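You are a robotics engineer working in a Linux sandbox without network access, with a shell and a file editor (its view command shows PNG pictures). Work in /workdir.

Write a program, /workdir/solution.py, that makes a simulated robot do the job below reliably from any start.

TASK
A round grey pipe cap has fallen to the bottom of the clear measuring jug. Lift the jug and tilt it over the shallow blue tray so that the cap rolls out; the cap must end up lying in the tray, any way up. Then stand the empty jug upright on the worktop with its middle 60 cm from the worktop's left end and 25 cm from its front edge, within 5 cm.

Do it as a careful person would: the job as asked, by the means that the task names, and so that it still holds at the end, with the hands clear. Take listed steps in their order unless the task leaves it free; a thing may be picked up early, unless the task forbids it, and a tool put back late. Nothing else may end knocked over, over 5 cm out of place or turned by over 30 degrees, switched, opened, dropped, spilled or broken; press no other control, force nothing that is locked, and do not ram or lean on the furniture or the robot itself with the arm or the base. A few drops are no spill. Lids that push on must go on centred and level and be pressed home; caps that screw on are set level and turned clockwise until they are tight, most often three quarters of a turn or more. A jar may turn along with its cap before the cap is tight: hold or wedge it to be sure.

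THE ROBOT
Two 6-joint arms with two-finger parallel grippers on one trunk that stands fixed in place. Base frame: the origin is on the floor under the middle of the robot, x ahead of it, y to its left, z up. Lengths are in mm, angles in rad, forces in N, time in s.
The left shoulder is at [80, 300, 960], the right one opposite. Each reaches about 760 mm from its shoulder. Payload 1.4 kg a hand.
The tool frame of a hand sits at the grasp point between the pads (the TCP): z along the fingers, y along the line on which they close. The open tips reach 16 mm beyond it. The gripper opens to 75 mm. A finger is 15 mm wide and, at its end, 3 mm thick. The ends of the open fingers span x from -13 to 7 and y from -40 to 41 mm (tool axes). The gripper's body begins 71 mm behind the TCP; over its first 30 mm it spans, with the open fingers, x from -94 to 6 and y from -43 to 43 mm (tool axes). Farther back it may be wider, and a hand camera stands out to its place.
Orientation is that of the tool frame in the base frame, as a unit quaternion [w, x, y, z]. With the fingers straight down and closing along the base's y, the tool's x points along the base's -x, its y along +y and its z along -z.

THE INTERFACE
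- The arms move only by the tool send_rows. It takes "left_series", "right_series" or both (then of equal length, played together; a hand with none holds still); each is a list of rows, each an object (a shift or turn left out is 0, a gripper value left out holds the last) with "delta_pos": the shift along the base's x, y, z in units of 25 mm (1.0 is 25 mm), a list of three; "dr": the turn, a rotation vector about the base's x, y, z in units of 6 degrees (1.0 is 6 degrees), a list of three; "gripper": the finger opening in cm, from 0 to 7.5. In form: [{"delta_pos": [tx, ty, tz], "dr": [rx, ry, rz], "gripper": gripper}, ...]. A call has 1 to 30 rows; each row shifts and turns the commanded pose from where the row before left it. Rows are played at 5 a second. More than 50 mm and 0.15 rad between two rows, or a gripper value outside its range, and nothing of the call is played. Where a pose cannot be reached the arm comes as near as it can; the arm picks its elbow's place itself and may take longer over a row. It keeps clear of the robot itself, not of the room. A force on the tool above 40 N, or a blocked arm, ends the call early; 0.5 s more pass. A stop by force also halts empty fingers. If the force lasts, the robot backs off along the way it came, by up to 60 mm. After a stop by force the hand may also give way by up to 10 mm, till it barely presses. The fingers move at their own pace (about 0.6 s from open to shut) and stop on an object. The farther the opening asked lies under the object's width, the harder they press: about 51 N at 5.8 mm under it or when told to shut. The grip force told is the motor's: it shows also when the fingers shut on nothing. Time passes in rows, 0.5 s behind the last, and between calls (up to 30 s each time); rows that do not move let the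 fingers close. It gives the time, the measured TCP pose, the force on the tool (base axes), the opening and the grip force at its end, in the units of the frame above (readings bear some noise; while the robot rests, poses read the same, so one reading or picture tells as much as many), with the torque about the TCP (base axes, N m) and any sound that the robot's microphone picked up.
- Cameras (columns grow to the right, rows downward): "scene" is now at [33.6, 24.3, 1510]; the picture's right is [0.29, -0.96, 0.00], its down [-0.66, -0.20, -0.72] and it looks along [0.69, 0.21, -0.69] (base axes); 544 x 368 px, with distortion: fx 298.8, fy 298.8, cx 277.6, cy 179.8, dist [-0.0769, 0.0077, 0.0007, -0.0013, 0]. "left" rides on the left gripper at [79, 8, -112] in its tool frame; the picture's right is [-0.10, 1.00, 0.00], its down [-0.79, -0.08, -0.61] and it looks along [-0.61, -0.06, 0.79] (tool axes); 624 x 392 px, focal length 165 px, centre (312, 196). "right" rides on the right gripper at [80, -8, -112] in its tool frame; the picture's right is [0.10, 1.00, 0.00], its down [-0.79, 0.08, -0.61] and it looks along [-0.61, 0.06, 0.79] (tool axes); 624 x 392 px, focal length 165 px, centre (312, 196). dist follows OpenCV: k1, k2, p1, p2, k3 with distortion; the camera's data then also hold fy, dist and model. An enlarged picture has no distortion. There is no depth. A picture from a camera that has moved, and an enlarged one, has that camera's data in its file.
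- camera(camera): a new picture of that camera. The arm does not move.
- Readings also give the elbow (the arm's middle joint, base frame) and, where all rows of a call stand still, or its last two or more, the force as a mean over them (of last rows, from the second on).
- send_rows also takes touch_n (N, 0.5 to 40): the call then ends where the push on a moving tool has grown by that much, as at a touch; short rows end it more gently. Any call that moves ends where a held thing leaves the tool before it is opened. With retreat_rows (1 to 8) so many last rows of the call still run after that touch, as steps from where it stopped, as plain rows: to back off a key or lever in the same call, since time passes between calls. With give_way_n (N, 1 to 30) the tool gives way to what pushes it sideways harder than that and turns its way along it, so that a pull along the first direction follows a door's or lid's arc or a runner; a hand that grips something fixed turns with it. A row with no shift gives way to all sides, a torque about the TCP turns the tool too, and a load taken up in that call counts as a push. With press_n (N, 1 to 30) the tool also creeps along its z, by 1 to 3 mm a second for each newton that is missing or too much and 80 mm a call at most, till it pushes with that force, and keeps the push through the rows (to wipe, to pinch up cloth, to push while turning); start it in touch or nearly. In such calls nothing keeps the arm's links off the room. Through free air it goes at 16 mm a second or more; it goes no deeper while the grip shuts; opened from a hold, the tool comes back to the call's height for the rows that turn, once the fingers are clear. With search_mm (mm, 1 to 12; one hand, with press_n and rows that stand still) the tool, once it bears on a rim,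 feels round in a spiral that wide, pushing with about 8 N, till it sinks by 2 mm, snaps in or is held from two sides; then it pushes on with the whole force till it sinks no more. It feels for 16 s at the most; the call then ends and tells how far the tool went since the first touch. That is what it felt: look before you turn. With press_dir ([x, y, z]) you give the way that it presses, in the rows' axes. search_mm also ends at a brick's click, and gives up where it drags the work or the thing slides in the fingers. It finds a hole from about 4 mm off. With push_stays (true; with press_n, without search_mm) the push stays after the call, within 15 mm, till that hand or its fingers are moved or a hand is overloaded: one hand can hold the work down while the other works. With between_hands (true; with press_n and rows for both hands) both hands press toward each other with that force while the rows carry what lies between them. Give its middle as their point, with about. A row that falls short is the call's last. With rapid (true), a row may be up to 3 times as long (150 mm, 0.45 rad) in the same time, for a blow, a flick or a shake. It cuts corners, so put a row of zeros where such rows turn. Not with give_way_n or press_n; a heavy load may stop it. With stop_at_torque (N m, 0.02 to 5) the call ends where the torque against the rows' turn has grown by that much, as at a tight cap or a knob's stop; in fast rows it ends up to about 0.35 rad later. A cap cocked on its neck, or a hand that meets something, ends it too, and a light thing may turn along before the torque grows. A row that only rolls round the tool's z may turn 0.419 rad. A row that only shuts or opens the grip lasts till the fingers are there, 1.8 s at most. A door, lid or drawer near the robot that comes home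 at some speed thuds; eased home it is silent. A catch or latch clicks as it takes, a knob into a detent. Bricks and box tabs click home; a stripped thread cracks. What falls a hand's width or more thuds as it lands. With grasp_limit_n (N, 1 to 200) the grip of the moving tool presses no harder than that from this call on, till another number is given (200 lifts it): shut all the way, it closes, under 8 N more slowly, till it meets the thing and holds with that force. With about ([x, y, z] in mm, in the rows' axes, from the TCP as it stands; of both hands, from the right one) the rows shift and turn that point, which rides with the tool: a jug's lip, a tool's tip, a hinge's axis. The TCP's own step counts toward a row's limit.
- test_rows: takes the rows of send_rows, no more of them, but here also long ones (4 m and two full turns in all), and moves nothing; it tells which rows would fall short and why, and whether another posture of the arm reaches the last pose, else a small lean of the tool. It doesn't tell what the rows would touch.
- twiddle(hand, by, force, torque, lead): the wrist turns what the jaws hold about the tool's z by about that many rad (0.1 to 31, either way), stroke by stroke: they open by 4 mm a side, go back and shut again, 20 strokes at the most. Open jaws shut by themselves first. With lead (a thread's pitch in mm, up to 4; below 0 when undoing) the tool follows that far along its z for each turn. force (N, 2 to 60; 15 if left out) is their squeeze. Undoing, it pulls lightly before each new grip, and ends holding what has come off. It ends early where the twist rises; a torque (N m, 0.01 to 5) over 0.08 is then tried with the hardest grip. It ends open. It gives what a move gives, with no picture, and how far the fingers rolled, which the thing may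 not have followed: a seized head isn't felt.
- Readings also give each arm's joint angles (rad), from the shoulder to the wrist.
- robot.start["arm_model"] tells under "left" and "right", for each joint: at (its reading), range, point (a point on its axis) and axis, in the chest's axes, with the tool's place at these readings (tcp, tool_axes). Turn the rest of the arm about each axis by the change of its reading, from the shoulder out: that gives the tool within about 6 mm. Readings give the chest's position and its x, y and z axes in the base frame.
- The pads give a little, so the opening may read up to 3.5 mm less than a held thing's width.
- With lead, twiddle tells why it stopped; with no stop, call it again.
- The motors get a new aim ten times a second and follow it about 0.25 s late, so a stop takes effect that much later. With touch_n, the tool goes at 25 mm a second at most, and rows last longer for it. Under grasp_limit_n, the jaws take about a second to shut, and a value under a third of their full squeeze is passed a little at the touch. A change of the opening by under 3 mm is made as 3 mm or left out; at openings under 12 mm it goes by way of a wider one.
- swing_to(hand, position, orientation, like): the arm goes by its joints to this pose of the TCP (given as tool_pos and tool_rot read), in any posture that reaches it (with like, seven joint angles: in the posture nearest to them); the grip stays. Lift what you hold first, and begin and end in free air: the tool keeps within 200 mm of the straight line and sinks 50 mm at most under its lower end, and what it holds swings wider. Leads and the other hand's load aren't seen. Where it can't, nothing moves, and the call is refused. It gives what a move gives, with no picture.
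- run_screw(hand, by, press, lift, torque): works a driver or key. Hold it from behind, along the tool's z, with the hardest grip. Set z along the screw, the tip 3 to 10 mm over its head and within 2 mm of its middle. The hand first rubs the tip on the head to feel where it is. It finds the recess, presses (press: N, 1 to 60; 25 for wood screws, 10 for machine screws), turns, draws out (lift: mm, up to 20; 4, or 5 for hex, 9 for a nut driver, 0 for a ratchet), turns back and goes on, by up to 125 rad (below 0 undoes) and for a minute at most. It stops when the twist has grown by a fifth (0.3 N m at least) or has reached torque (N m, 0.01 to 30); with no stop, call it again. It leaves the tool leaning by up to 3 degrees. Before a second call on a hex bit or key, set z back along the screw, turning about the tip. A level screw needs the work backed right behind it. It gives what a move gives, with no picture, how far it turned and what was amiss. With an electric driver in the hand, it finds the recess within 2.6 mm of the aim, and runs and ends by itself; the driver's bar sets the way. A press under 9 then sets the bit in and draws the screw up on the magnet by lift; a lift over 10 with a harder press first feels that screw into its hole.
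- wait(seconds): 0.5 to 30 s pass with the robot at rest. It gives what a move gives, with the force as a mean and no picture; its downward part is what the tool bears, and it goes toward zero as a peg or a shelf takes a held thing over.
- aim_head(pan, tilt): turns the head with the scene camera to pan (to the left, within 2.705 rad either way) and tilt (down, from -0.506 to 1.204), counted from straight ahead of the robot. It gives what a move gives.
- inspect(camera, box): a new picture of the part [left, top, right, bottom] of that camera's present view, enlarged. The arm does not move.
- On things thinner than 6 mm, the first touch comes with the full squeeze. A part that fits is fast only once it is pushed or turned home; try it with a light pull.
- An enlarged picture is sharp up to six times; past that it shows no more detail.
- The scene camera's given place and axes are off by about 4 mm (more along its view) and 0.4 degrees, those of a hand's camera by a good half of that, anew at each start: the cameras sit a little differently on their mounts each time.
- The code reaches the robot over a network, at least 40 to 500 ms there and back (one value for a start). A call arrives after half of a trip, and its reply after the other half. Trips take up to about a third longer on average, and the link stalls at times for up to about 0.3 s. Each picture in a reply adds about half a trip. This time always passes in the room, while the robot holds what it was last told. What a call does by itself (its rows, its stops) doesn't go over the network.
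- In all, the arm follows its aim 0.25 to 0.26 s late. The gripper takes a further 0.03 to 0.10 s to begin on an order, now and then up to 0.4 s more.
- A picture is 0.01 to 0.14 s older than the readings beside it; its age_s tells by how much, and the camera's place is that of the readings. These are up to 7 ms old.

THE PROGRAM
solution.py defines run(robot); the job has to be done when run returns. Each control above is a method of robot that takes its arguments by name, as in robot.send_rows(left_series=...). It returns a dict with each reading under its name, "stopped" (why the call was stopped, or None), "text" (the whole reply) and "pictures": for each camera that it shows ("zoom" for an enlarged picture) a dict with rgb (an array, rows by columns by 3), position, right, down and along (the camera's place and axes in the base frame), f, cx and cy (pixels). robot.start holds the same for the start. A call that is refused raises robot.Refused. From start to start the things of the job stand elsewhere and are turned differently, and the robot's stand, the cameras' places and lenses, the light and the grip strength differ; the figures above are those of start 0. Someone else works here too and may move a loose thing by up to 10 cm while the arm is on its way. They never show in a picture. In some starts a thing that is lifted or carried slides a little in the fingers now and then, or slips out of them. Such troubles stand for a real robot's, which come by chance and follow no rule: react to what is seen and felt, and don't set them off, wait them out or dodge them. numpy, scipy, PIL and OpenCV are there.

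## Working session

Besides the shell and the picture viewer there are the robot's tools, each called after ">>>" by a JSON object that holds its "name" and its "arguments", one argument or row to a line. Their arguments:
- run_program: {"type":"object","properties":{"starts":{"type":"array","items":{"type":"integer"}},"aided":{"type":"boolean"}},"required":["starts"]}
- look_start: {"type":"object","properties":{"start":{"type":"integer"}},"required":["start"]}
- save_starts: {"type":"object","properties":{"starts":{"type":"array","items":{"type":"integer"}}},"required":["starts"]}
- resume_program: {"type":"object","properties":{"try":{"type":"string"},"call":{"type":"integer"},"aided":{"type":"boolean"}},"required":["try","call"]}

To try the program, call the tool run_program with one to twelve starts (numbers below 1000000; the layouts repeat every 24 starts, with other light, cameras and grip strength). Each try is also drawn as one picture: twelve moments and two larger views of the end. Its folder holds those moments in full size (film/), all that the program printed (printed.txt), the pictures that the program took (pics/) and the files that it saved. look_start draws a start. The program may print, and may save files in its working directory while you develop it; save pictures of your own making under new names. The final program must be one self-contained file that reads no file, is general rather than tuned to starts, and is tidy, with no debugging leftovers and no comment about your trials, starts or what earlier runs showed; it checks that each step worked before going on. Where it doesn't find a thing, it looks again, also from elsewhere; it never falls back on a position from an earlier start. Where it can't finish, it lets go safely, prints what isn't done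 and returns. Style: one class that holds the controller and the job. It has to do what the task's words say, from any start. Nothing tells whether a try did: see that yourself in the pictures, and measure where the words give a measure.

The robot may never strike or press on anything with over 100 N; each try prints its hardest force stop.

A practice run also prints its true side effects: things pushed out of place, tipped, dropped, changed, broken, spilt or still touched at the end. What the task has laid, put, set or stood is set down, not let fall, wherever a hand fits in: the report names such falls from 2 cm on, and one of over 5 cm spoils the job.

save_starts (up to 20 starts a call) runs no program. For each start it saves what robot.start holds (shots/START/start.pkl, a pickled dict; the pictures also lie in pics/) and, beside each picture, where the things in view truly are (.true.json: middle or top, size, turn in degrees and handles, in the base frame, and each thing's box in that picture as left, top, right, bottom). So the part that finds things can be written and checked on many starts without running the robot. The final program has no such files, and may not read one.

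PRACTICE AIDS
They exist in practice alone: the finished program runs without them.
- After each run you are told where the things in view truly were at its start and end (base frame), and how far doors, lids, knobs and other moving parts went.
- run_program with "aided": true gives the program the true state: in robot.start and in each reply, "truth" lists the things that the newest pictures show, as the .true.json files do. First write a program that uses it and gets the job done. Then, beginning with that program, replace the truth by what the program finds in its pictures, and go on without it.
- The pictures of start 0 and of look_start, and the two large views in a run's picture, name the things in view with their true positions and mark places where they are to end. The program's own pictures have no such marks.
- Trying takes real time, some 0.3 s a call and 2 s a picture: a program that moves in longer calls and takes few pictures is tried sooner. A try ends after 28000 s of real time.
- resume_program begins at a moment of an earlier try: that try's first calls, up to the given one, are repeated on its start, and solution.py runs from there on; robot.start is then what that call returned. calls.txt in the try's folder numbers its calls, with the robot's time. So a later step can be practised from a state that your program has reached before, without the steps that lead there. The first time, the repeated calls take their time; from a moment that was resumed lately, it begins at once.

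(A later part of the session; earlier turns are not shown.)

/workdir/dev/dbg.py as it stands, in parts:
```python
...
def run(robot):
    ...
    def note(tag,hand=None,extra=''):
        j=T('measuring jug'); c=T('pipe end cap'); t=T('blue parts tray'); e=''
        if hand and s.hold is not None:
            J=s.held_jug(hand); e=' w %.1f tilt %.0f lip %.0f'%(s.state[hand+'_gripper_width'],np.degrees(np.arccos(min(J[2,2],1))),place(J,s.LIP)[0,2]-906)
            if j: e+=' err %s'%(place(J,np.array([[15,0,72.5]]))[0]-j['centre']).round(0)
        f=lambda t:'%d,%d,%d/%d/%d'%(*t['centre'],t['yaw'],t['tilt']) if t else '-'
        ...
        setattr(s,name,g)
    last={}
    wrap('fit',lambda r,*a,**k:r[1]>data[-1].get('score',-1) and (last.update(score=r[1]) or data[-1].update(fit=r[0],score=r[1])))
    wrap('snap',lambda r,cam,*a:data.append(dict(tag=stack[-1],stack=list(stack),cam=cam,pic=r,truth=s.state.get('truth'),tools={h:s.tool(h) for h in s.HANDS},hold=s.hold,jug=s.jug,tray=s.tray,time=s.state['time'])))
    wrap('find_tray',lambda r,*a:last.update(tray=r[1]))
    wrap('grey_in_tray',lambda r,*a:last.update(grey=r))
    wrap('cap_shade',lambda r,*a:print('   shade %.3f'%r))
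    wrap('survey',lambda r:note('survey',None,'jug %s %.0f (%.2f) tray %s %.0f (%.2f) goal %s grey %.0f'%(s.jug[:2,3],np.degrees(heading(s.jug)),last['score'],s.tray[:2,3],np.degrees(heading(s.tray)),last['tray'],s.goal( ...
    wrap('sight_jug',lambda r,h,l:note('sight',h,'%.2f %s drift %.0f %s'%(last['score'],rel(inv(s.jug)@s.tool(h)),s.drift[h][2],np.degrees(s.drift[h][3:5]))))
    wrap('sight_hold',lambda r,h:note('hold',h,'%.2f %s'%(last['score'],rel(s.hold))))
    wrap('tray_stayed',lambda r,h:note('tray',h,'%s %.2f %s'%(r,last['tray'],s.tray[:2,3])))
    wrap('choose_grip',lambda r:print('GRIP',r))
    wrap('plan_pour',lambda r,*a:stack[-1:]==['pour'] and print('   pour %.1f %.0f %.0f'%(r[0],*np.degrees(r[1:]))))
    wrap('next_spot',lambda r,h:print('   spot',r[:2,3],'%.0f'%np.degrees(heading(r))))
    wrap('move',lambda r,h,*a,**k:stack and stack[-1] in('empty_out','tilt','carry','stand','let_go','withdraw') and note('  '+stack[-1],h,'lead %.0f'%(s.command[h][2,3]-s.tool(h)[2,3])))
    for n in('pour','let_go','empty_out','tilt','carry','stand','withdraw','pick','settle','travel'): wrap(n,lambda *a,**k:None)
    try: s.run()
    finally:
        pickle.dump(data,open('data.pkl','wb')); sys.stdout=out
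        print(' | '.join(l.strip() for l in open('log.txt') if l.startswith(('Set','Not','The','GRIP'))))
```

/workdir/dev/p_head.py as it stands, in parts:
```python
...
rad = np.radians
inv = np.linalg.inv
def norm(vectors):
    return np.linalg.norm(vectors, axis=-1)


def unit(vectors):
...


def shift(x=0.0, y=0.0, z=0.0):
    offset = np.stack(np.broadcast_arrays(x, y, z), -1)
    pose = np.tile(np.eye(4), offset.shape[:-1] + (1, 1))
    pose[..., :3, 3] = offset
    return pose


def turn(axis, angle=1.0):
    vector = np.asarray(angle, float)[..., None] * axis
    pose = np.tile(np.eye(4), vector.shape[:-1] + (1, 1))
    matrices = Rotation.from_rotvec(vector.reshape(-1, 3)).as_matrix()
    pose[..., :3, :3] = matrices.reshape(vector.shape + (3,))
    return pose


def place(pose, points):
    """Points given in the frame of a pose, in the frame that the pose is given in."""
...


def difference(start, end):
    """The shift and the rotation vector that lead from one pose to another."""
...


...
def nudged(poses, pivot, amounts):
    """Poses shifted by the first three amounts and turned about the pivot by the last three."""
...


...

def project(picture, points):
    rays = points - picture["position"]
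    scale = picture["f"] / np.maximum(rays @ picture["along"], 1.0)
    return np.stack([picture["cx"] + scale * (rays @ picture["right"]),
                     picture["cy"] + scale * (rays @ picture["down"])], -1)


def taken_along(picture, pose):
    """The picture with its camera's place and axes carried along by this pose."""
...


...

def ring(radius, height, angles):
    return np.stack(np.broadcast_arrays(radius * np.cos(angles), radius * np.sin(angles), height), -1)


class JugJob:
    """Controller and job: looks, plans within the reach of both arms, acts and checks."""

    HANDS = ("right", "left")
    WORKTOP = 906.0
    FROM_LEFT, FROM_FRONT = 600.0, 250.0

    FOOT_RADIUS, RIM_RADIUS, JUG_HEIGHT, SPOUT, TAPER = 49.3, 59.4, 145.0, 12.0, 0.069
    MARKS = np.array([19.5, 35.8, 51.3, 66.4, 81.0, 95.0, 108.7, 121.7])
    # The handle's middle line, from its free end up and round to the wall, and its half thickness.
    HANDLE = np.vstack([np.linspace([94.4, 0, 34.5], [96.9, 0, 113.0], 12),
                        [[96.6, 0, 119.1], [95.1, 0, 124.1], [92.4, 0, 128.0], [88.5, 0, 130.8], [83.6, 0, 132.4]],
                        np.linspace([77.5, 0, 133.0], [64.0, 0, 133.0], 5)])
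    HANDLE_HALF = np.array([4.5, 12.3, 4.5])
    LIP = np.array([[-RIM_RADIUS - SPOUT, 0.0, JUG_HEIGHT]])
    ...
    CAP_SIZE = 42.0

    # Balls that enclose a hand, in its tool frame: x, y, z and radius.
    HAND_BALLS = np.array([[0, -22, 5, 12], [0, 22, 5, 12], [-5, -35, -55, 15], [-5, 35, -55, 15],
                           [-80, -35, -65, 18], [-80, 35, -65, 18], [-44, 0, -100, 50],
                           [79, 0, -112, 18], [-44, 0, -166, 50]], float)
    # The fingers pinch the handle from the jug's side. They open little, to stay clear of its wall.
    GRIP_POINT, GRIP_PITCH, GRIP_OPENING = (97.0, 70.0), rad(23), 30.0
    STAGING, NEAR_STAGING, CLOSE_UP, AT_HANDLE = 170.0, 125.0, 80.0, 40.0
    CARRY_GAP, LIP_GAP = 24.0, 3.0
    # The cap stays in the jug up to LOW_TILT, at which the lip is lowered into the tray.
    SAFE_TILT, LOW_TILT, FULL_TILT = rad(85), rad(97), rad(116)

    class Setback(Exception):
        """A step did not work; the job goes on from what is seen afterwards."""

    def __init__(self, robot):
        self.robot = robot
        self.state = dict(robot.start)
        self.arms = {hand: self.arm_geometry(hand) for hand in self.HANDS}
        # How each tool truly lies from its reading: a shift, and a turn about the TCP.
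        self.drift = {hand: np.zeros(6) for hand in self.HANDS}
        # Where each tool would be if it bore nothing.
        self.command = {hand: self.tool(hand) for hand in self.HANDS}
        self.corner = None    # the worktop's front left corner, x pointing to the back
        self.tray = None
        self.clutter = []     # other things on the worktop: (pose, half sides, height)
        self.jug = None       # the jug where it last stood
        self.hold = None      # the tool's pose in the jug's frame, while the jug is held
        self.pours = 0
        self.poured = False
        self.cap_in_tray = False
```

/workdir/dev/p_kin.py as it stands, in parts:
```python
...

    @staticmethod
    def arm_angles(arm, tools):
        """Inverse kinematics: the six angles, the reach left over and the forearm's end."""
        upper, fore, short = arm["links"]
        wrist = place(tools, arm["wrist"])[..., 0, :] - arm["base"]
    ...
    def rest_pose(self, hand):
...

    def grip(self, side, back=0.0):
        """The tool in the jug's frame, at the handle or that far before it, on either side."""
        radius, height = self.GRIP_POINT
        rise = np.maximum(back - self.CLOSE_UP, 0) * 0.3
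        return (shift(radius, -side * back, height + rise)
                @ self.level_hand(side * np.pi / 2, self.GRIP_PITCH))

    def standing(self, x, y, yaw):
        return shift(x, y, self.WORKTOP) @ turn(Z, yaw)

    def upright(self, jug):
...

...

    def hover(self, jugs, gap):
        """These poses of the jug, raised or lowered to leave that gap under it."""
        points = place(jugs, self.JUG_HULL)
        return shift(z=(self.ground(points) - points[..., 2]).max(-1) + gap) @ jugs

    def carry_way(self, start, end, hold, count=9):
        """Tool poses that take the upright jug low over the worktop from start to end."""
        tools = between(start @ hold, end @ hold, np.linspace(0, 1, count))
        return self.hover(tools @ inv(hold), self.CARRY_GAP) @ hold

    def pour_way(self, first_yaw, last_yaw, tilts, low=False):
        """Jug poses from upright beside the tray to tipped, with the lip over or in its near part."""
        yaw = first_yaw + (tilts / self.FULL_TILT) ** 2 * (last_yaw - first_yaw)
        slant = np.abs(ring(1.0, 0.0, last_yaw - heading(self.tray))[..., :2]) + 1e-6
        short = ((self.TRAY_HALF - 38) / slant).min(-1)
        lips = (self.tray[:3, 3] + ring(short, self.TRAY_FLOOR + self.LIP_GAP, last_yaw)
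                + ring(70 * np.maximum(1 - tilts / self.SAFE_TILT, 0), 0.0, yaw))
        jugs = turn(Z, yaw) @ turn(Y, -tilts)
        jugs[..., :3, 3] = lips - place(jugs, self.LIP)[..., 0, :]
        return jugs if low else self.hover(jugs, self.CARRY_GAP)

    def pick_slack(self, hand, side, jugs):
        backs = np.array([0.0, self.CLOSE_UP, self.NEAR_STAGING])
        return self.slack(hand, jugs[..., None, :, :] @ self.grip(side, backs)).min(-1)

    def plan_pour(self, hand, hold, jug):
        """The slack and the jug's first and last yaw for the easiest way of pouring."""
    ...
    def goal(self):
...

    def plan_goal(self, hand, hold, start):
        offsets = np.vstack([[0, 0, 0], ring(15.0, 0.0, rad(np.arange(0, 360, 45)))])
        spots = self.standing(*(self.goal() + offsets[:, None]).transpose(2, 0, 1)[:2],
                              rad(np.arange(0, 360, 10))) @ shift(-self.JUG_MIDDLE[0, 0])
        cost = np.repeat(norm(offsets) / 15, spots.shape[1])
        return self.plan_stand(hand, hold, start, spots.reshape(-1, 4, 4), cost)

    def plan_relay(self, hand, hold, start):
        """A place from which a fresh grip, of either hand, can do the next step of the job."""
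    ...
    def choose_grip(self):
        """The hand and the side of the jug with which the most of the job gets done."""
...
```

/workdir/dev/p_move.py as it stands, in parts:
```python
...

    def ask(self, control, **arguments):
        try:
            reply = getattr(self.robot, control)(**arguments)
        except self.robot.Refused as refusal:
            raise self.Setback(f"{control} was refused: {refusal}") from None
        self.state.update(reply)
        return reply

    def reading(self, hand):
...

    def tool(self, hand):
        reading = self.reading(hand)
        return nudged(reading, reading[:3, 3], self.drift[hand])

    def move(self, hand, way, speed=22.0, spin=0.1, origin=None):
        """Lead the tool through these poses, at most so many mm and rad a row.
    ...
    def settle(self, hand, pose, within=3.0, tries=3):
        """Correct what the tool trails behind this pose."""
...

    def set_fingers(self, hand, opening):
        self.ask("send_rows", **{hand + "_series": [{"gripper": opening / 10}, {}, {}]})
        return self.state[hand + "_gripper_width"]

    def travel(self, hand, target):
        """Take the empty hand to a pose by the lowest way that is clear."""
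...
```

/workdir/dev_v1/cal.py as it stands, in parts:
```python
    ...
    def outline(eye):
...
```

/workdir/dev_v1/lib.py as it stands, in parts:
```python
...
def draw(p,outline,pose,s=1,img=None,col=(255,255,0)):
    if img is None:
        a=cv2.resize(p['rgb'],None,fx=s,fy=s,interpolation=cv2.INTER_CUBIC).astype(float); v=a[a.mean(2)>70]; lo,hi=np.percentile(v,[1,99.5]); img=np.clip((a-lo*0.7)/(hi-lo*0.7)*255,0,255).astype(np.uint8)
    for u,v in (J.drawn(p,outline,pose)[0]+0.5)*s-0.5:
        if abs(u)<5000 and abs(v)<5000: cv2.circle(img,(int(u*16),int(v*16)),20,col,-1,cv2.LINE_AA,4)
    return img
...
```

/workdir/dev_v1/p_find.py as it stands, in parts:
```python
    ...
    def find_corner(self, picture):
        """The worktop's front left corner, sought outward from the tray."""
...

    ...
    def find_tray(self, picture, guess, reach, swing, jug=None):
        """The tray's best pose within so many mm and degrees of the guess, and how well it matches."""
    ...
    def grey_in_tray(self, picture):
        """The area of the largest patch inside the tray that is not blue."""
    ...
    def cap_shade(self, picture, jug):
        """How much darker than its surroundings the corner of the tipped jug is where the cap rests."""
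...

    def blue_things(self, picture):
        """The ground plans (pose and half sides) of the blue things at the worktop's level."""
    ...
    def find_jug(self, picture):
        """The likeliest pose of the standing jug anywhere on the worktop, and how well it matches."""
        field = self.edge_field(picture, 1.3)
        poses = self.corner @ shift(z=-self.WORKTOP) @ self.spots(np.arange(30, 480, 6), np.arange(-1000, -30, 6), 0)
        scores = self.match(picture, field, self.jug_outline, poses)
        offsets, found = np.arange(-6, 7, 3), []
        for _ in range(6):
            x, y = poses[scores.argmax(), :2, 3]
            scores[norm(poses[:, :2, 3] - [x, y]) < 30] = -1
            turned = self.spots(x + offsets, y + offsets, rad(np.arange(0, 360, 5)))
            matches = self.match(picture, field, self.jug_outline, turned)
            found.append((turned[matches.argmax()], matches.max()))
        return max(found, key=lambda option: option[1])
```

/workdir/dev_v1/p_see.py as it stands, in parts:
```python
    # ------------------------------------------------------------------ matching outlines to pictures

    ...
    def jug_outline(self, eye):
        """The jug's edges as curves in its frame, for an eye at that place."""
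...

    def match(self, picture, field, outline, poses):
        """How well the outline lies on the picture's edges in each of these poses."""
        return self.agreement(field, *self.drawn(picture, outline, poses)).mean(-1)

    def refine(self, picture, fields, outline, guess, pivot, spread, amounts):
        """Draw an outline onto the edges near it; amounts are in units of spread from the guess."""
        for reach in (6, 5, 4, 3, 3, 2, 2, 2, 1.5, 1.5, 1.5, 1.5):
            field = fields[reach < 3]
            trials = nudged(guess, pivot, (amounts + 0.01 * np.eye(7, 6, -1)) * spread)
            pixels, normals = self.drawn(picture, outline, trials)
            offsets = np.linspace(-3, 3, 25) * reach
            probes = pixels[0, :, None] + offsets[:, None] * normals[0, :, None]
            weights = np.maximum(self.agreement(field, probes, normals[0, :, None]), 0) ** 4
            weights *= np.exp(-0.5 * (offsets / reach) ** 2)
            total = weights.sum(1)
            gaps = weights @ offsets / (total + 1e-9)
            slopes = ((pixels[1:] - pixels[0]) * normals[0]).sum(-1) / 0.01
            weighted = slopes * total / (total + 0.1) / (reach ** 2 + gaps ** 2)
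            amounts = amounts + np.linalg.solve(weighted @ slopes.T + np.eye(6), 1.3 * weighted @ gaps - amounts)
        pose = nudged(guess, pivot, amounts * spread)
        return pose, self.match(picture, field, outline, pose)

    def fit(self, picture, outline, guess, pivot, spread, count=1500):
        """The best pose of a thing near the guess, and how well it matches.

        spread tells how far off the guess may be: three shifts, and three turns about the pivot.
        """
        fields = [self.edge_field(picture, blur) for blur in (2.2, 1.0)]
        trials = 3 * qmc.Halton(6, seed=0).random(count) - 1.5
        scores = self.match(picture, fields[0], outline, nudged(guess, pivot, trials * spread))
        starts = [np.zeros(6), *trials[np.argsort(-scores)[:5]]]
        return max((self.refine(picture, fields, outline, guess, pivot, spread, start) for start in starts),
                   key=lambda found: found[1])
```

```bash
cd /workdir; cat > dev/p_job.py <<'EOF'
    # ------------------------------------------------------------------ looking

    def snap(self, camera, points=None):
        """A new picture, enlarged around these points if any; a hand's is placed where it truly is."""
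        def placed(picture):
            if camera == "scene":
                return picture
            return taken_along(picture, self.tool(camera) @ inv(self.reading(camera)))

        picture = placed(self.ask("camera", camera=camera)["pictures"][camera])
        if points is None:
            return picture
        pixels, size = project(picture, points), np.array(picture["rgb"].shape[1::-1])
        box = [*np.clip(pixels.min(0) - 10, 0, size - 40), *np.clip(pixels.max(0) + 10, 40, size)]
        return placed(self.ask("inspect", camera=camera, box=[int(side) for side in box])["pictures"]["zoom"])

    @staticmethod
    def around(pose, radius, height):
        """Points that enclose an upright cylinder standing on this pose."""
        angles = np.arange(8) * np.pi / 4
        return place(pose, np.vstack([ring(radius, 0.0, angles), ring(radius, height, angles)]))

    def survey(self):
        """Find the tray, the worktop's corner, the jug and the cap, with both arms out of the way."""
        picture = self.snap("scene", self.around(self.standing(700, 0, 0), 900, 200))
        things = self.blue_things(picture)
        fits = [self.find_tray(picture, pose, 40, 90) for pose, _ in things]
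        tray, score = max(fits, key=lambda found: found[1], default=(None, 0))
        if score < 0.6:
            raise self.Setback("the tray is not in sight")
        self.tray = tray
        self.clutter = [(pose, half, 55.0) for pose, half in things if norm(difference(pose, tray)[0]) > 80]
        if self.corner is None:
            self.corner = self.find_corner(picture)

        guess, _ = self.find_jug(self.snap("scene", self.around(self.corner @ shift(240, -500), 430, 150)))
        picture = self.snap("scene", self.around(guess, 115, self.JUG_HEIGHT))
        jug, score = self.fit(picture, guess, guess[:3, 3], [8, 8, 0, 0, 0, 0.1])
        if score < 0.28:
            raise self.Setback("no standing jug is in sight")
        self.jug = jug

        picture = self.snap("scene", self.around(self.tray, 150, 30))
        self.tray, _ = self.find_tray(picture, self.tray, 10, 0, self.jug)
        self.cap_in_tray = self.grey_in_tray(picture) > 0.3 * self.CAP_SIZE ** 2
        self.poured = self.cap_in_tray or self.pours >= 2

    def look(self):
        """Survey the worktop, with the head turned other ways as long as something is missing."""
        for pan, tilt in self.HEAD_AIMS:
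            try:
                self.ask("aim_head", pan=pan, tilt=tilt)
                return self.survey()
            except self.Setback as setback:
                missing = setback
        raise missing

    def sight_jug(self, hand, leeway, from_afar=False):
        """See the standing jug from the hand; that it stands on the worktop shows the tool's drift."""
        picture = self.snap(hand, self.around(self.jug, 120, self.JUG_HEIGHT) if from_afar else None)
        tcp = self.tool(hand)[:3, 3]
        jug, score = self.fit(picture, self.jug, tcp, [leeway] * 3 + [0.06] * 3)
        if score < (0.27 if from_afar else 0.22):
            raise self.Setback("the jug is not where it was")
        levelling = np.append(np.zeros(3), np.cross(jug[:3, 2], Z))
        jug = nudged(jug, tcp, levelling)
        levelling[2] = self.WORKTOP - jug[2, 3]
        self.drift[hand] = self.drift[hand] + levelling
        self.jug = self.upright(jug)

    def sight_hold(self, hand):
        """Measure how the jug now lies in the fingers; gives the picture.

        From where it was pinched, the handle can only slide and turn in the plane of the pads.
        """
        picture = self.snap(hand)
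        view, tcp = taken_along(picture, inv(self.tool(hand))), np.zeros(3)
        slide = np.concatenate(difference(np.eye(4), inv(self.hold) @ self.pinch)) * [1, 0, 1, 0, 1, 0]
        guess = nudged(inv(self.pinch), tcp, slide)
        jug, score = max(self.fit(view, guess, tcp, [6, 3, 6, 0.025, 0.06, 0.025], 600),
                         self.fit(view, guess, tcp, [16, 3, 16, 0.025, 0.22, 0.025], 3000),
                         key=lambda found: found[1])
        if score < 0.17:
            raise self.Setback("the jug is not seen in the fingers")
        self.hold = inv(jug)
        return picture

    def held_jug(self, hand):
        return self.tool(hand) @ inv(self.hold)

    def tray_stayed(self, hand):
        """Follow the tray in the head's picture, as far as the arm leaves it in sight."""
        picture = self.snap("scene", self.around(self.tray, 220, 30))
        _, here = self.find_tray(picture, self.tray, 0, 0, self.held_jug(hand))
        tray, best = self.find_tray(picture, self.tray, 110, 10, self.held_jug(hand))
        moved = best > here + 0.06 and norm(difference(self.tray, tray)[0]) > 15
        if moved:
            self.tray = tray
        return not moved

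    # ------------------------------------------------------------------ the job

    def close_in(self, hand, side, back, within, speed):
        """Steer the hand by its camera to that far before the handle."""
        for _ in range(4 if back else 2):
            target = self.jug @ self.grip(side, back)
            self.move(hand, target, speed)
            self.settle(hand, target, within / 2)
            self.sight_jug(hand, max(within, 8))
            step, vector = difference(self.tool(hand), self.jug @ self.grip(side, back))
            if norm(step) < within and norm(vector) < within / 80:
                return
        if norm(step) > 1.6 * within:
            raise self.Setback("the fingers do not get round the handle")

    def pick(self, hand, side):
        """Pinch the handle and lift the jug."""
        self.set_fingers(hand, self.GRIP_OPENING)
        stages = self.jug @ self.grip(side, np.array([self.STAGING, self.NEAR_STAGING]))
        self.travel(hand, stages[np.minimum(self.slack(hand, stages), 1).argmax()])
        self.sight_jug(hand, 20, from_afar=True)
        self.close_in(hand, side, self.CLOSE_UP, within=12, speed=16)
        self.close_in(hand, side, self.AT_HANDLE, within=4, speed=8)
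        self.close_in(hand, side, 0.0, within=7, speed=6)
        if not 5 < self.set_fingers(hand, 0) < 16:
            raise self.Setback("the fingers missed the handle")
        self.command[hand] = self.tool(hand)
        self.pinch = self.hold = inv(self.jug) @ self.tool(hand)
        self.sight_hold(hand)
        self.pinch = self.hold
        lifted = self.hover(self.upright(self.held_jug(hand))) @ self.hold
        self.move(hand, shift(z=15) @ lifted, speed=8)
        self.settle(hand, lifted, 4)

    def carry(self, hand, end):
        """Bring the jug upright to just above this place, leg by leg."""
        start = self.held_jug(hand)
        step, vector = difference(start @ self.hold, end @ self.hold)
        legs = int(max(norm(step[:2]) / 110, norm(vector) / 0.6)) + 1
        way = self.carry_way(start, end, self.hold, 4 * legs + 1)
        if way[0, 2, 3] - self.tool(hand)[2, 3] > 10:
            self.move(hand, way[0], speed=8)
        for leg in range(legs):
            self.move(hand, way[4 * leg + 1:4 * leg + 5], speed=16, spin=0.08)
        self.settle(hand, way[-1], 4)

    def tilt(self, hand, yaws, last):
        """Tip the jug on or back to this tilt, clear above the tray."""
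        first = np.arccos(min(self.held_jug(hand)[2, 2], 1.0))
        legs = int(abs(last - first) / rad(32)) + 1
        way = self.pour_way(*yaws, np.linspace(first, last, 6 * legs + 1)) @ self.hold
        if first > self.SAFE_TILT:
            self.move(hand, way[0], speed=6)
        for leg in range(legs):
            self.move(hand, way[6 * leg + 1:6 * leg + 7], speed=14, spin=0.07)

    def check_grip(self, hand):
        """The jug is only tipped on while the handle lies well between the pads; gives the picture."""
        picture = self.sight_hold(hand)
        if abs(self.hold[1, 3]) > 13 or not 45 < self.hold[2, 3] < 100:
            raise self.Setback("the jug has slid in the fingers")
        return picture

    def pour(self, hand):
        """Tip the jug over the tray and right it again, unless this grip cannot reach there."""
        for _ in range(4):
            self.check_grip(hand)
            self.tray_stayed(hand)
            slack, *yaws = self.plan_pour(hand, self.hold, self.held_jug(hand))
            if slack < 0.7:
                return
            self.carry(hand, self.pour_way(*yaws, np.zeros(1))[0])
            if not self.tray_stayed(hand):
                continue
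            self.check_grip(hand)
            self.attempt(self.empty_out, hand, yaws)
            if self.hold is not None:
                self.tilt(hand, yaws, 0.0)
            if self.hold is None or self.poured:
                return

    def empty_out(self, hand, yaws):
        """Tip the jug, lower its lip to the tray's floor and tip on slowly until the cap has left."""
        def low_way(first, last):
            return self.pour_way(*yaws, np.linspace(first, last, 6), low=True) @ self.hold

        self.tilt(hand, yaws, self.SAFE_TILT)
        with_cap = self.cap_shade(self.check_grip(hand), self.held_jug(hand))
        if not self.tray_stayed(hand):
            raise self.Setback("the tray has been moved")
        self.pours += 1
        if self.pours > 1 and with_cap < self.EMPTY_SHADE:
            self.poured = True
            return
        self.settle(hand, self.pour_way(*yaws, np.array([self.SAFE_TILT]))[0] @ self.hold)
        tilt, further = self.LOW_TILT, self.FULL_TILT
        self.move(hand, low_way(tilt, further)[0], speed=5, spin=0.03)
        self.check_grip(hand)
        self.settle(hand, low_way(tilt, further)[0], tries=2)
        while True:
            self.move(hand, low_way(tilt, further)[1:], speed=3, spin=0.009)
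            self.ask("wait", seconds=1.0)
            shade = self.cap_shade(self.sight_hold(hand), self.held_jug(hand))
            if shade < max(with_cap - 0.03, self.EMPTY_SHADE):
                self.poured = True
                return
            tilt, further = further, further + rad(6)
            if further > self.UTMOST_TILT or self.slack(hand, low_way(tilt, further)).min() < 0.3:
                raise self.Setback("the cap has not left the jug")

    def hold_for_standing(self, hand):
        """Measure the hold, and let a jug that has slid lean as far as the hand needs to clear the worktop."""
        self.attempt(self.sight_hold, hand)
        leans, side = rad(np.arange(0, 21, 2)), np.sign(self.hold[1, 2])
        holds = shift(z=self.FOOT_RADIUS * np.sin(leans)) @ turn(X, -side * leans) @ self.hold
        clearance = (place(holds, self.HAND_BALLS[:, :3])[..., 2] - self.HAND_BALLS[:, 3]).min(-1)
        self.hold = holds[np.minimum(clearance, 14).argmax()]

    def next_spot(self, hand):
        """The goal if the jug is empty and this grip gets it there, else a place to grip it anew."""
        jug = self.held_jug(hand)
        slack, spot = self.plan_goal(hand, self.hold, jug) if self.poured else (0, None)
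        return spot if slack >= 0.7 else self.plan_relay(hand, self.hold, jug)[1]

    def stand(self, hand):
        """Take the jug to its next place and set it down there."""
        self.hold_for_standing(hand)
        spot = self.next_spot(hand)
        self.carry(hand, spot)
        self.hold_for_standing(hand)
        self.settle(hand, self.hover(spot) @ self.hold, 4)
        self.let_go(hand, spot)

    def let_go(self, hand, spot):
        """Lower the jug until the arm no longer sags under its command, and open the fingers."""
        pose = spot @ self.hold
        for lower in (2, 8, 14, 20, 26):
            self.attempt(self.move, hand, shift(z=-lower) @ pose, speed=4, spin=0.02, origin=self.command[hand])
            if self.command[hand][2, 3] - self.tool(hand)[2, 3] < 7:
                break
        self.jug, self.hold = spot, None
        self.set_fingers(hand, self.GRIP_OPENING)

    def withdraw(self, hand):
        """Back the empty hand away from the handle and take it to its resting place."""
        if self.state[hand + "_gripper_width"] > 3:
            self.set_fingers(hand, self.GRIP_OPENING)
        tool = self.tool(hand)
        backward = -unit(tool[:2, 2])
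        backs = np.linspace(0, max(self.STAGING - abs((inv(self.jug) @ tool)[1, 3]), 0), 8)
        way = shift(*np.outer(backward, backs), self.approach_rise(backs)) @ tool
        clear = np.minimum.accumulate((self.slack(hand, way) > 0.3) | (backs < 50))
        self.attempt(self.move, hand, way[clear], speed=12)
        self.travel(hand, self.rest_pose(hand))

    def attempt(self, step, *arguments, **options):
        """Do a step and tell whether it worked."""
        try:
            step(*arguments, **options)
            return True
        except self.Setback as setback:
            print(f"Setback: {setback}.")
            return False

    def handle_jug(self, hand, side):
        """Do as much of the job as one grip allows; whatever happens, end with the hand empty and at rest."""
        if self.attempt(self.pick, hand, side) and not self.poured:
            self.attempt(self.pour, hand)
        for _ in range(2):
            if self.hold is not None:
                self.attempt(self.stand, hand)
        if self.hold is not None:
            self.let_go(hand, self.upright(self.held_jug(hand)))
        self.attempt(self.withdraw, hand)

    def jug_in_place(self):
        return norm(place(self.jug, self.JUG_MIDDLE)[0, :2] - self.goal()[:2]) < self.GOAL_LEEWAY

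    def run(self):
        placed = False
        try:
            for hand in self.HANDS:
                rest, tool = self.rest_pose(hand), self.tool(hand)
                raised = shift(z=rest[2, 3] - 10 - tool[2, 3]) @ tool
                self.attempt(self.move, hand, [raised, rest], speed=30, spin=0.12)
            self.look()
            for _ in range(self.MOST_GRIPS):
                self.handle_jug(*self.choose_grip())
                self.look()
                placed = self.poured and self.jug_in_place()
                if placed:
                    break
        except self.Setback as setback:
            print(f"Stopped: {setback}.")
        if not self.cap_in_tray:
            print("Not done: the cap is not seen in the tray.")
        if not placed:
            print("Not done: the empty jug is not seen at its place.")
        if placed and self.cap_in_tray:
            print("The cap lies in the tray and the jug stands at its place.")


def run(robot):
    JugJob(robot).run()
EOF
python - <<'EOF'
def rep(a,b,n=1):
    global s
    assert s.count(a)==n,(s.count(a),a); s=s.replace(a,b)
p='dev/p_head.py'; s=open(p).read()
rep('''    FROM_LEFT, FROM_FRONT = 600.0, 250.0
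''','''    FROM_LEFT, FROM_FRONT, GOAL_LEEWAY = 600.0, 250.0, 28.0
    HEAD_AIMS = ((0.05, 0.85), (-0.25, 0.8), (0.35, 0.8), (0.05, 0.65))
    MOST_GRIPS = 10

    # The shapes of the things. MARKS are the heights of the lines of the jug's scale.''')
rep('''    STAGING, NEAR_STAGING,''','''    # Stops on the way in, as distances before the handle.
    STAGING, NEAR_STAGING,''')
rep('''    # The cap stays in the jug up to LOW_TILT, at which the lip is lowered into the tray.
    SAFE_TILT, LOW_TILT, FULL_TILT = rad(85), rad(97), rad(116)
''','''    # The cap stays in the jug up to LOW_TILT, at which the lip is lowered into the tray.
    SAFE_TILT, LOW_TILT, FULL_TILT, UTMOST_TILT = rad(85), rad(97), rad(116), rad(135)
    EMPTY_SHADE = 0.04
''')
rep('''        self.pours = 0
        self.poured = False
''','''        self.pinch = None     # the same, as the fingers closed
        self.pours = 0        # how often the jug was tipped over the tray
        self.poured = False   # whether the jug counts as empty
''')
rep('''def shift(x=0.0, y=0.0, z=0.0):
''','''def shift(x=0.0, y=0.0, z=0.0):
    """Poses that only shift."""
''')
rep('''def turn(axis, angle=1.0):
''','''def turn(axis, angle=1.0):
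    """Poses that only turn: by an angle about an axis, or by a rotation vector."""
''')
rep('''def project(picture, points):
''','''def project(picture, points):
    """The pixels at which a picture without distortion shows these points."""
''')
rep('''def ring(radius, height, angles):
''','''def ring(radius, height, angles):
    """Points on a level circle round the z axis."""
''')
open(p,'w').write(s)

p='dev/p_kin.py'; s=open(p).read()
rep('''    def grip(self, side, back=0.0):''','''    def approach_rise(self, back):
        """How much higher than at the handle the hand keeps that far before it."""
        return 0.3 * np.maximum(back - self.CLOSE_UP, 0)

    def grip(self, side, back=0.0):''')
rep('''        rise = np.maximum(back - self.CLOSE_UP, 0) * 0.3
        return (shift(radius, -side * back, height + rise)''','''        return (shift(radius, -side * back, height + self.approach_rise(back))''')
rep('''    def hover(self, jugs, gap):
        """These poses of the jug, raised or lowered to leave that gap under it."""''','''    def hover(self, jugs):
        """These poses of the jug, raised or lowered to leave the carrying gap under it."""''')
rep(".max(-1) + gap) @ jugs",".max(-1) + self.CARRY_GAP) @ jugs")
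rep("self.hover(tools @ inv(hold), self.CARRY_GAP)","self.hover(tools @ inv(hold))")
rep("self.hover(jugs, self.CARRY_GAP)","self.hover(jugs)")
rep('''    def standing(self, x, y, yaw):
''','''    def standing(self, x, y, yaw):
        """Upright poses on the worktop."""
''')
rep('''    def pick_slack(self, hand, side, jugs):
''','''    def pick_slack(self, hand, side, jugs):
        """The slack on the way in to the handles of these jugs."""
''')
rep('''    def plan_goal(self, hand, hold, start):
''','''    def plan_goal(self, hand, hold, start):
        """The slack and the pose for standing the jug at the goal, with its handle any way round."""
''')
open(p,'w').write(s)

p='dev/p_see.py'; s=open(p).read()
rep('''    @staticmethod
    def drawn(picture, outline, poses):
        """The pixels and normals of an outline's short pieces, for a thing in these poses."""
        curves = outline(''','''    def drawn(self, picture, poses):
        """The pixels and normals of the outline's short pieces, for a jug in these poses."""
        curves = self.jug_outline(''')
rep("def match(self, picture, field, outline, poses):","def match(self, picture, field, poses):")
rep("How well the outline lies","How well the jug's outline lies")
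rep("self.drawn(picture, outline, poses)","self.drawn(picture, poses)")
rep("def refine(self, picture, fields, outline, guess","def refine(self, picture, fields, guess")
rep("Draw an outline onto","Draw the outline onto")
rep("self.drawn(picture, outline, trials)","self.drawn(picture, trials)")
rep("self.match(picture, field, outline, pose)","self.match(picture, field, pose)")
rep("def fit(self, picture, outline, guess","def fit(self, picture, guess")
rep("The best pose of a thing near","The best pose of the jug near")
rep("self.match(picture, fields[0], outline, ","self.match(picture, fields[0], ")
rep("self.refine(picture, fields, outline, guess","self.refine(picture, fields, guess")
rep("matching outlines to pictures","matching the jug's outline to pictures")
open(p,'w').write(s)
p='dev/p_find.py'; s=open(p).read()
rep("field, self.jug_outline, ","field, ",2)
open(p,'w').write(s)
p='dev/p_move.py'; s=open(p).read()
rep('''    def ask(self, control, **arguments):
''','''    def ask(self, control, **arguments):
        """Call a control of the robot and keep its readings."""
''')
rep('''    def tool(self, hand):
''','''    def tool(self, hand):
        """Where the tool truly is, as far as is known."""
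''')
rep('''    def set_fingers(self, hand, opening):
''','''    def set_fingers(self, hand, opening):
        """Open or shut the fingers; gives the opening that they come to."""
''')
open(p,'w').write(s)
p='dev/dbg.py'; s=open(p).read()
rep("lambda r,h,l:note('sight'","lambda r,h,l,**k:note('sight'")
rep("startswith(('Set','Not','The','GRIP'))","startswith(('Set','Not','The','GRIP','Stop'))")
open(p,'w').write(s)
p='dev/lib.py'; s=open(p).read()
rep("J.drawn(p,outline,pose)","J.drawn(p,pose)")
open(p,'w').write(s)
EOF
./mk.sh; awk 'length>120{print FILENAME": "FNR": "length}' solution.py; python -m pyflakes solution.py 2>&1 | head; sed -n 92,150p solution.py; ./mk.sh dbg.py
```

```text
923 ../solution.py
python3.13: No module named pyflakes
def ring(radius, height, angles):
    """Points on a level circle round the z axis."""
    return np.stack(np.broadcast_arrays(radius * np.cos(angles), radius * np.sin(angles), height), -1)


class JugJob:
    """Controller and job: looks, plans within the reach of both arms, acts and checks."""

    HANDS = ("right", "left")
    WORKTOP = 906.0
    FROM_LEFT, FROM_FRONT, GOAL_LEEWAY = 600.0, 250.0, 28.0
    HEAD_AIMS = ((0.05, 0.85), (-0.25, 0.8), (0.35, 0.8), (0.05, 0.65))
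    MOST_GRIPS = 10

    # The shapes of the things. MARKS are the heights of the lines of the jug's scale.
    FOOT_RADIUS, RIM_RADIUS, JUG_HEIGHT, SPOUT, TAPER = 49.3, 59.4, 145.0, 12.0, 0.069
    MARKS = np.array([19.5, 35.8, 51.3, 66.4, 81.0, 95.0, 108.7, 121.7])
    # The handle's middle line, from its free end up and round to the wall, and its half thickness.
    HANDLE = np.vstack([np.linspace([94.4, 0, 34.5], [96.9, 0, 113.0], 12),
                        [[96.6, 0, 119.1], [95.1, 0, 124.1], [92.4, 0, 128.0], [88.5, 0, 130.8], [83.6, 0, 132.4]],
                        np.linspace([77.5, 0, 133.0], [64.0, 0, 133.0], 5)])
    HANDLE_HALF = np.array([4.5, 12.3, 4.5])
    LIP = np.array([[-RIM_RADIUS - SPOUT, 0.0, JUG_HEIGHT]])
    JUG_MIDDLE = np.array([[8.0, 0.0, JUG_HEIGHT / 2]])
    JUG_HULL = np.vstack([ring(FOOT_RADIUS, 0.0, rad(np.arange(0, 360, 30))),
                          ring(RIM_RADIUS, JUG_HEIGHT, rad(np.arange(0, 360, 30))),
                          [[-55.0, 0.0, 70.0]], LIP])
    TRAY_HALF, TRAY_HEIGHT, TRAY_FLOOR = np.array([85.0, 60.0]), 20.0, 4.0
    CAP_SIZE = 42.0

    # Balls that enclose a hand, in its tool frame: x, y, z and radius.
    HAND_BALLS = np.array([[0, -22, 5, 12], [0, 22, 5, 12], [-5, -35, -55, 15], [-5, 35, -55, 15],
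                           [-80, -35, -65, 18], [-80, 35, -65, 18], [-44, 0, -100, 50],
                           [79, 0, -112, 18], [-44, 0, -166, 50]], float)
    # The fingers pinch the handle from the jug's side. They open little, to stay clear of its wall.
    GRIP_POINT, GRIP_PITCH, GRIP_OPENING = (97.0, 70.0), rad(23), 30.0
    # Stops on the way in, as distances before the handle.
    STAGING, NEAR_STAGING, CLOSE_UP, AT_HANDLE = 170.0, 125.0, 80.0, 40.0
    CARRY_GAP, LIP_GAP = 24.0, 3.0
    # The cap stays in the jug up to LOW_TILT, at which the lip is lowered into the tray.
    SAFE_TILT, LOW_TILT, FULL_TILT, UTMOST_TILT = rad(85), rad(97), rad(116), rad(135)
    EMPTY_SHADE = 0.04

    class Setback(Exception):
        """A step did not work; the job goes on from what is seen afterwards."""

    def __init__(self, robot):
        self.robot = robot
        self.state = dict(robot.start)
        self.arms = {hand: self.arm_geometry(hand) for hand in self.HANDS}
        # How each tool truly lies from its reading: a shift, and a turn about the TCP.
        self.drift = {hand: np.zeros(6) for hand in self.HANDS}
        # Where each tool would be if it bore nothing.
        self.command = {hand: self.tool(hand) for hand in self.HANDS}
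        self.corner = None    # the worktop's front left corner, x pointing to the back
        self.tray = None
        self.clutter = []     # other things on the worktop: (pose, half sides, height)
        self.jug = None       # the jug where it last stood
        self.hold = None      # the tool's pose in the jug's frame, while the jug is held
971 ../solution.py
```

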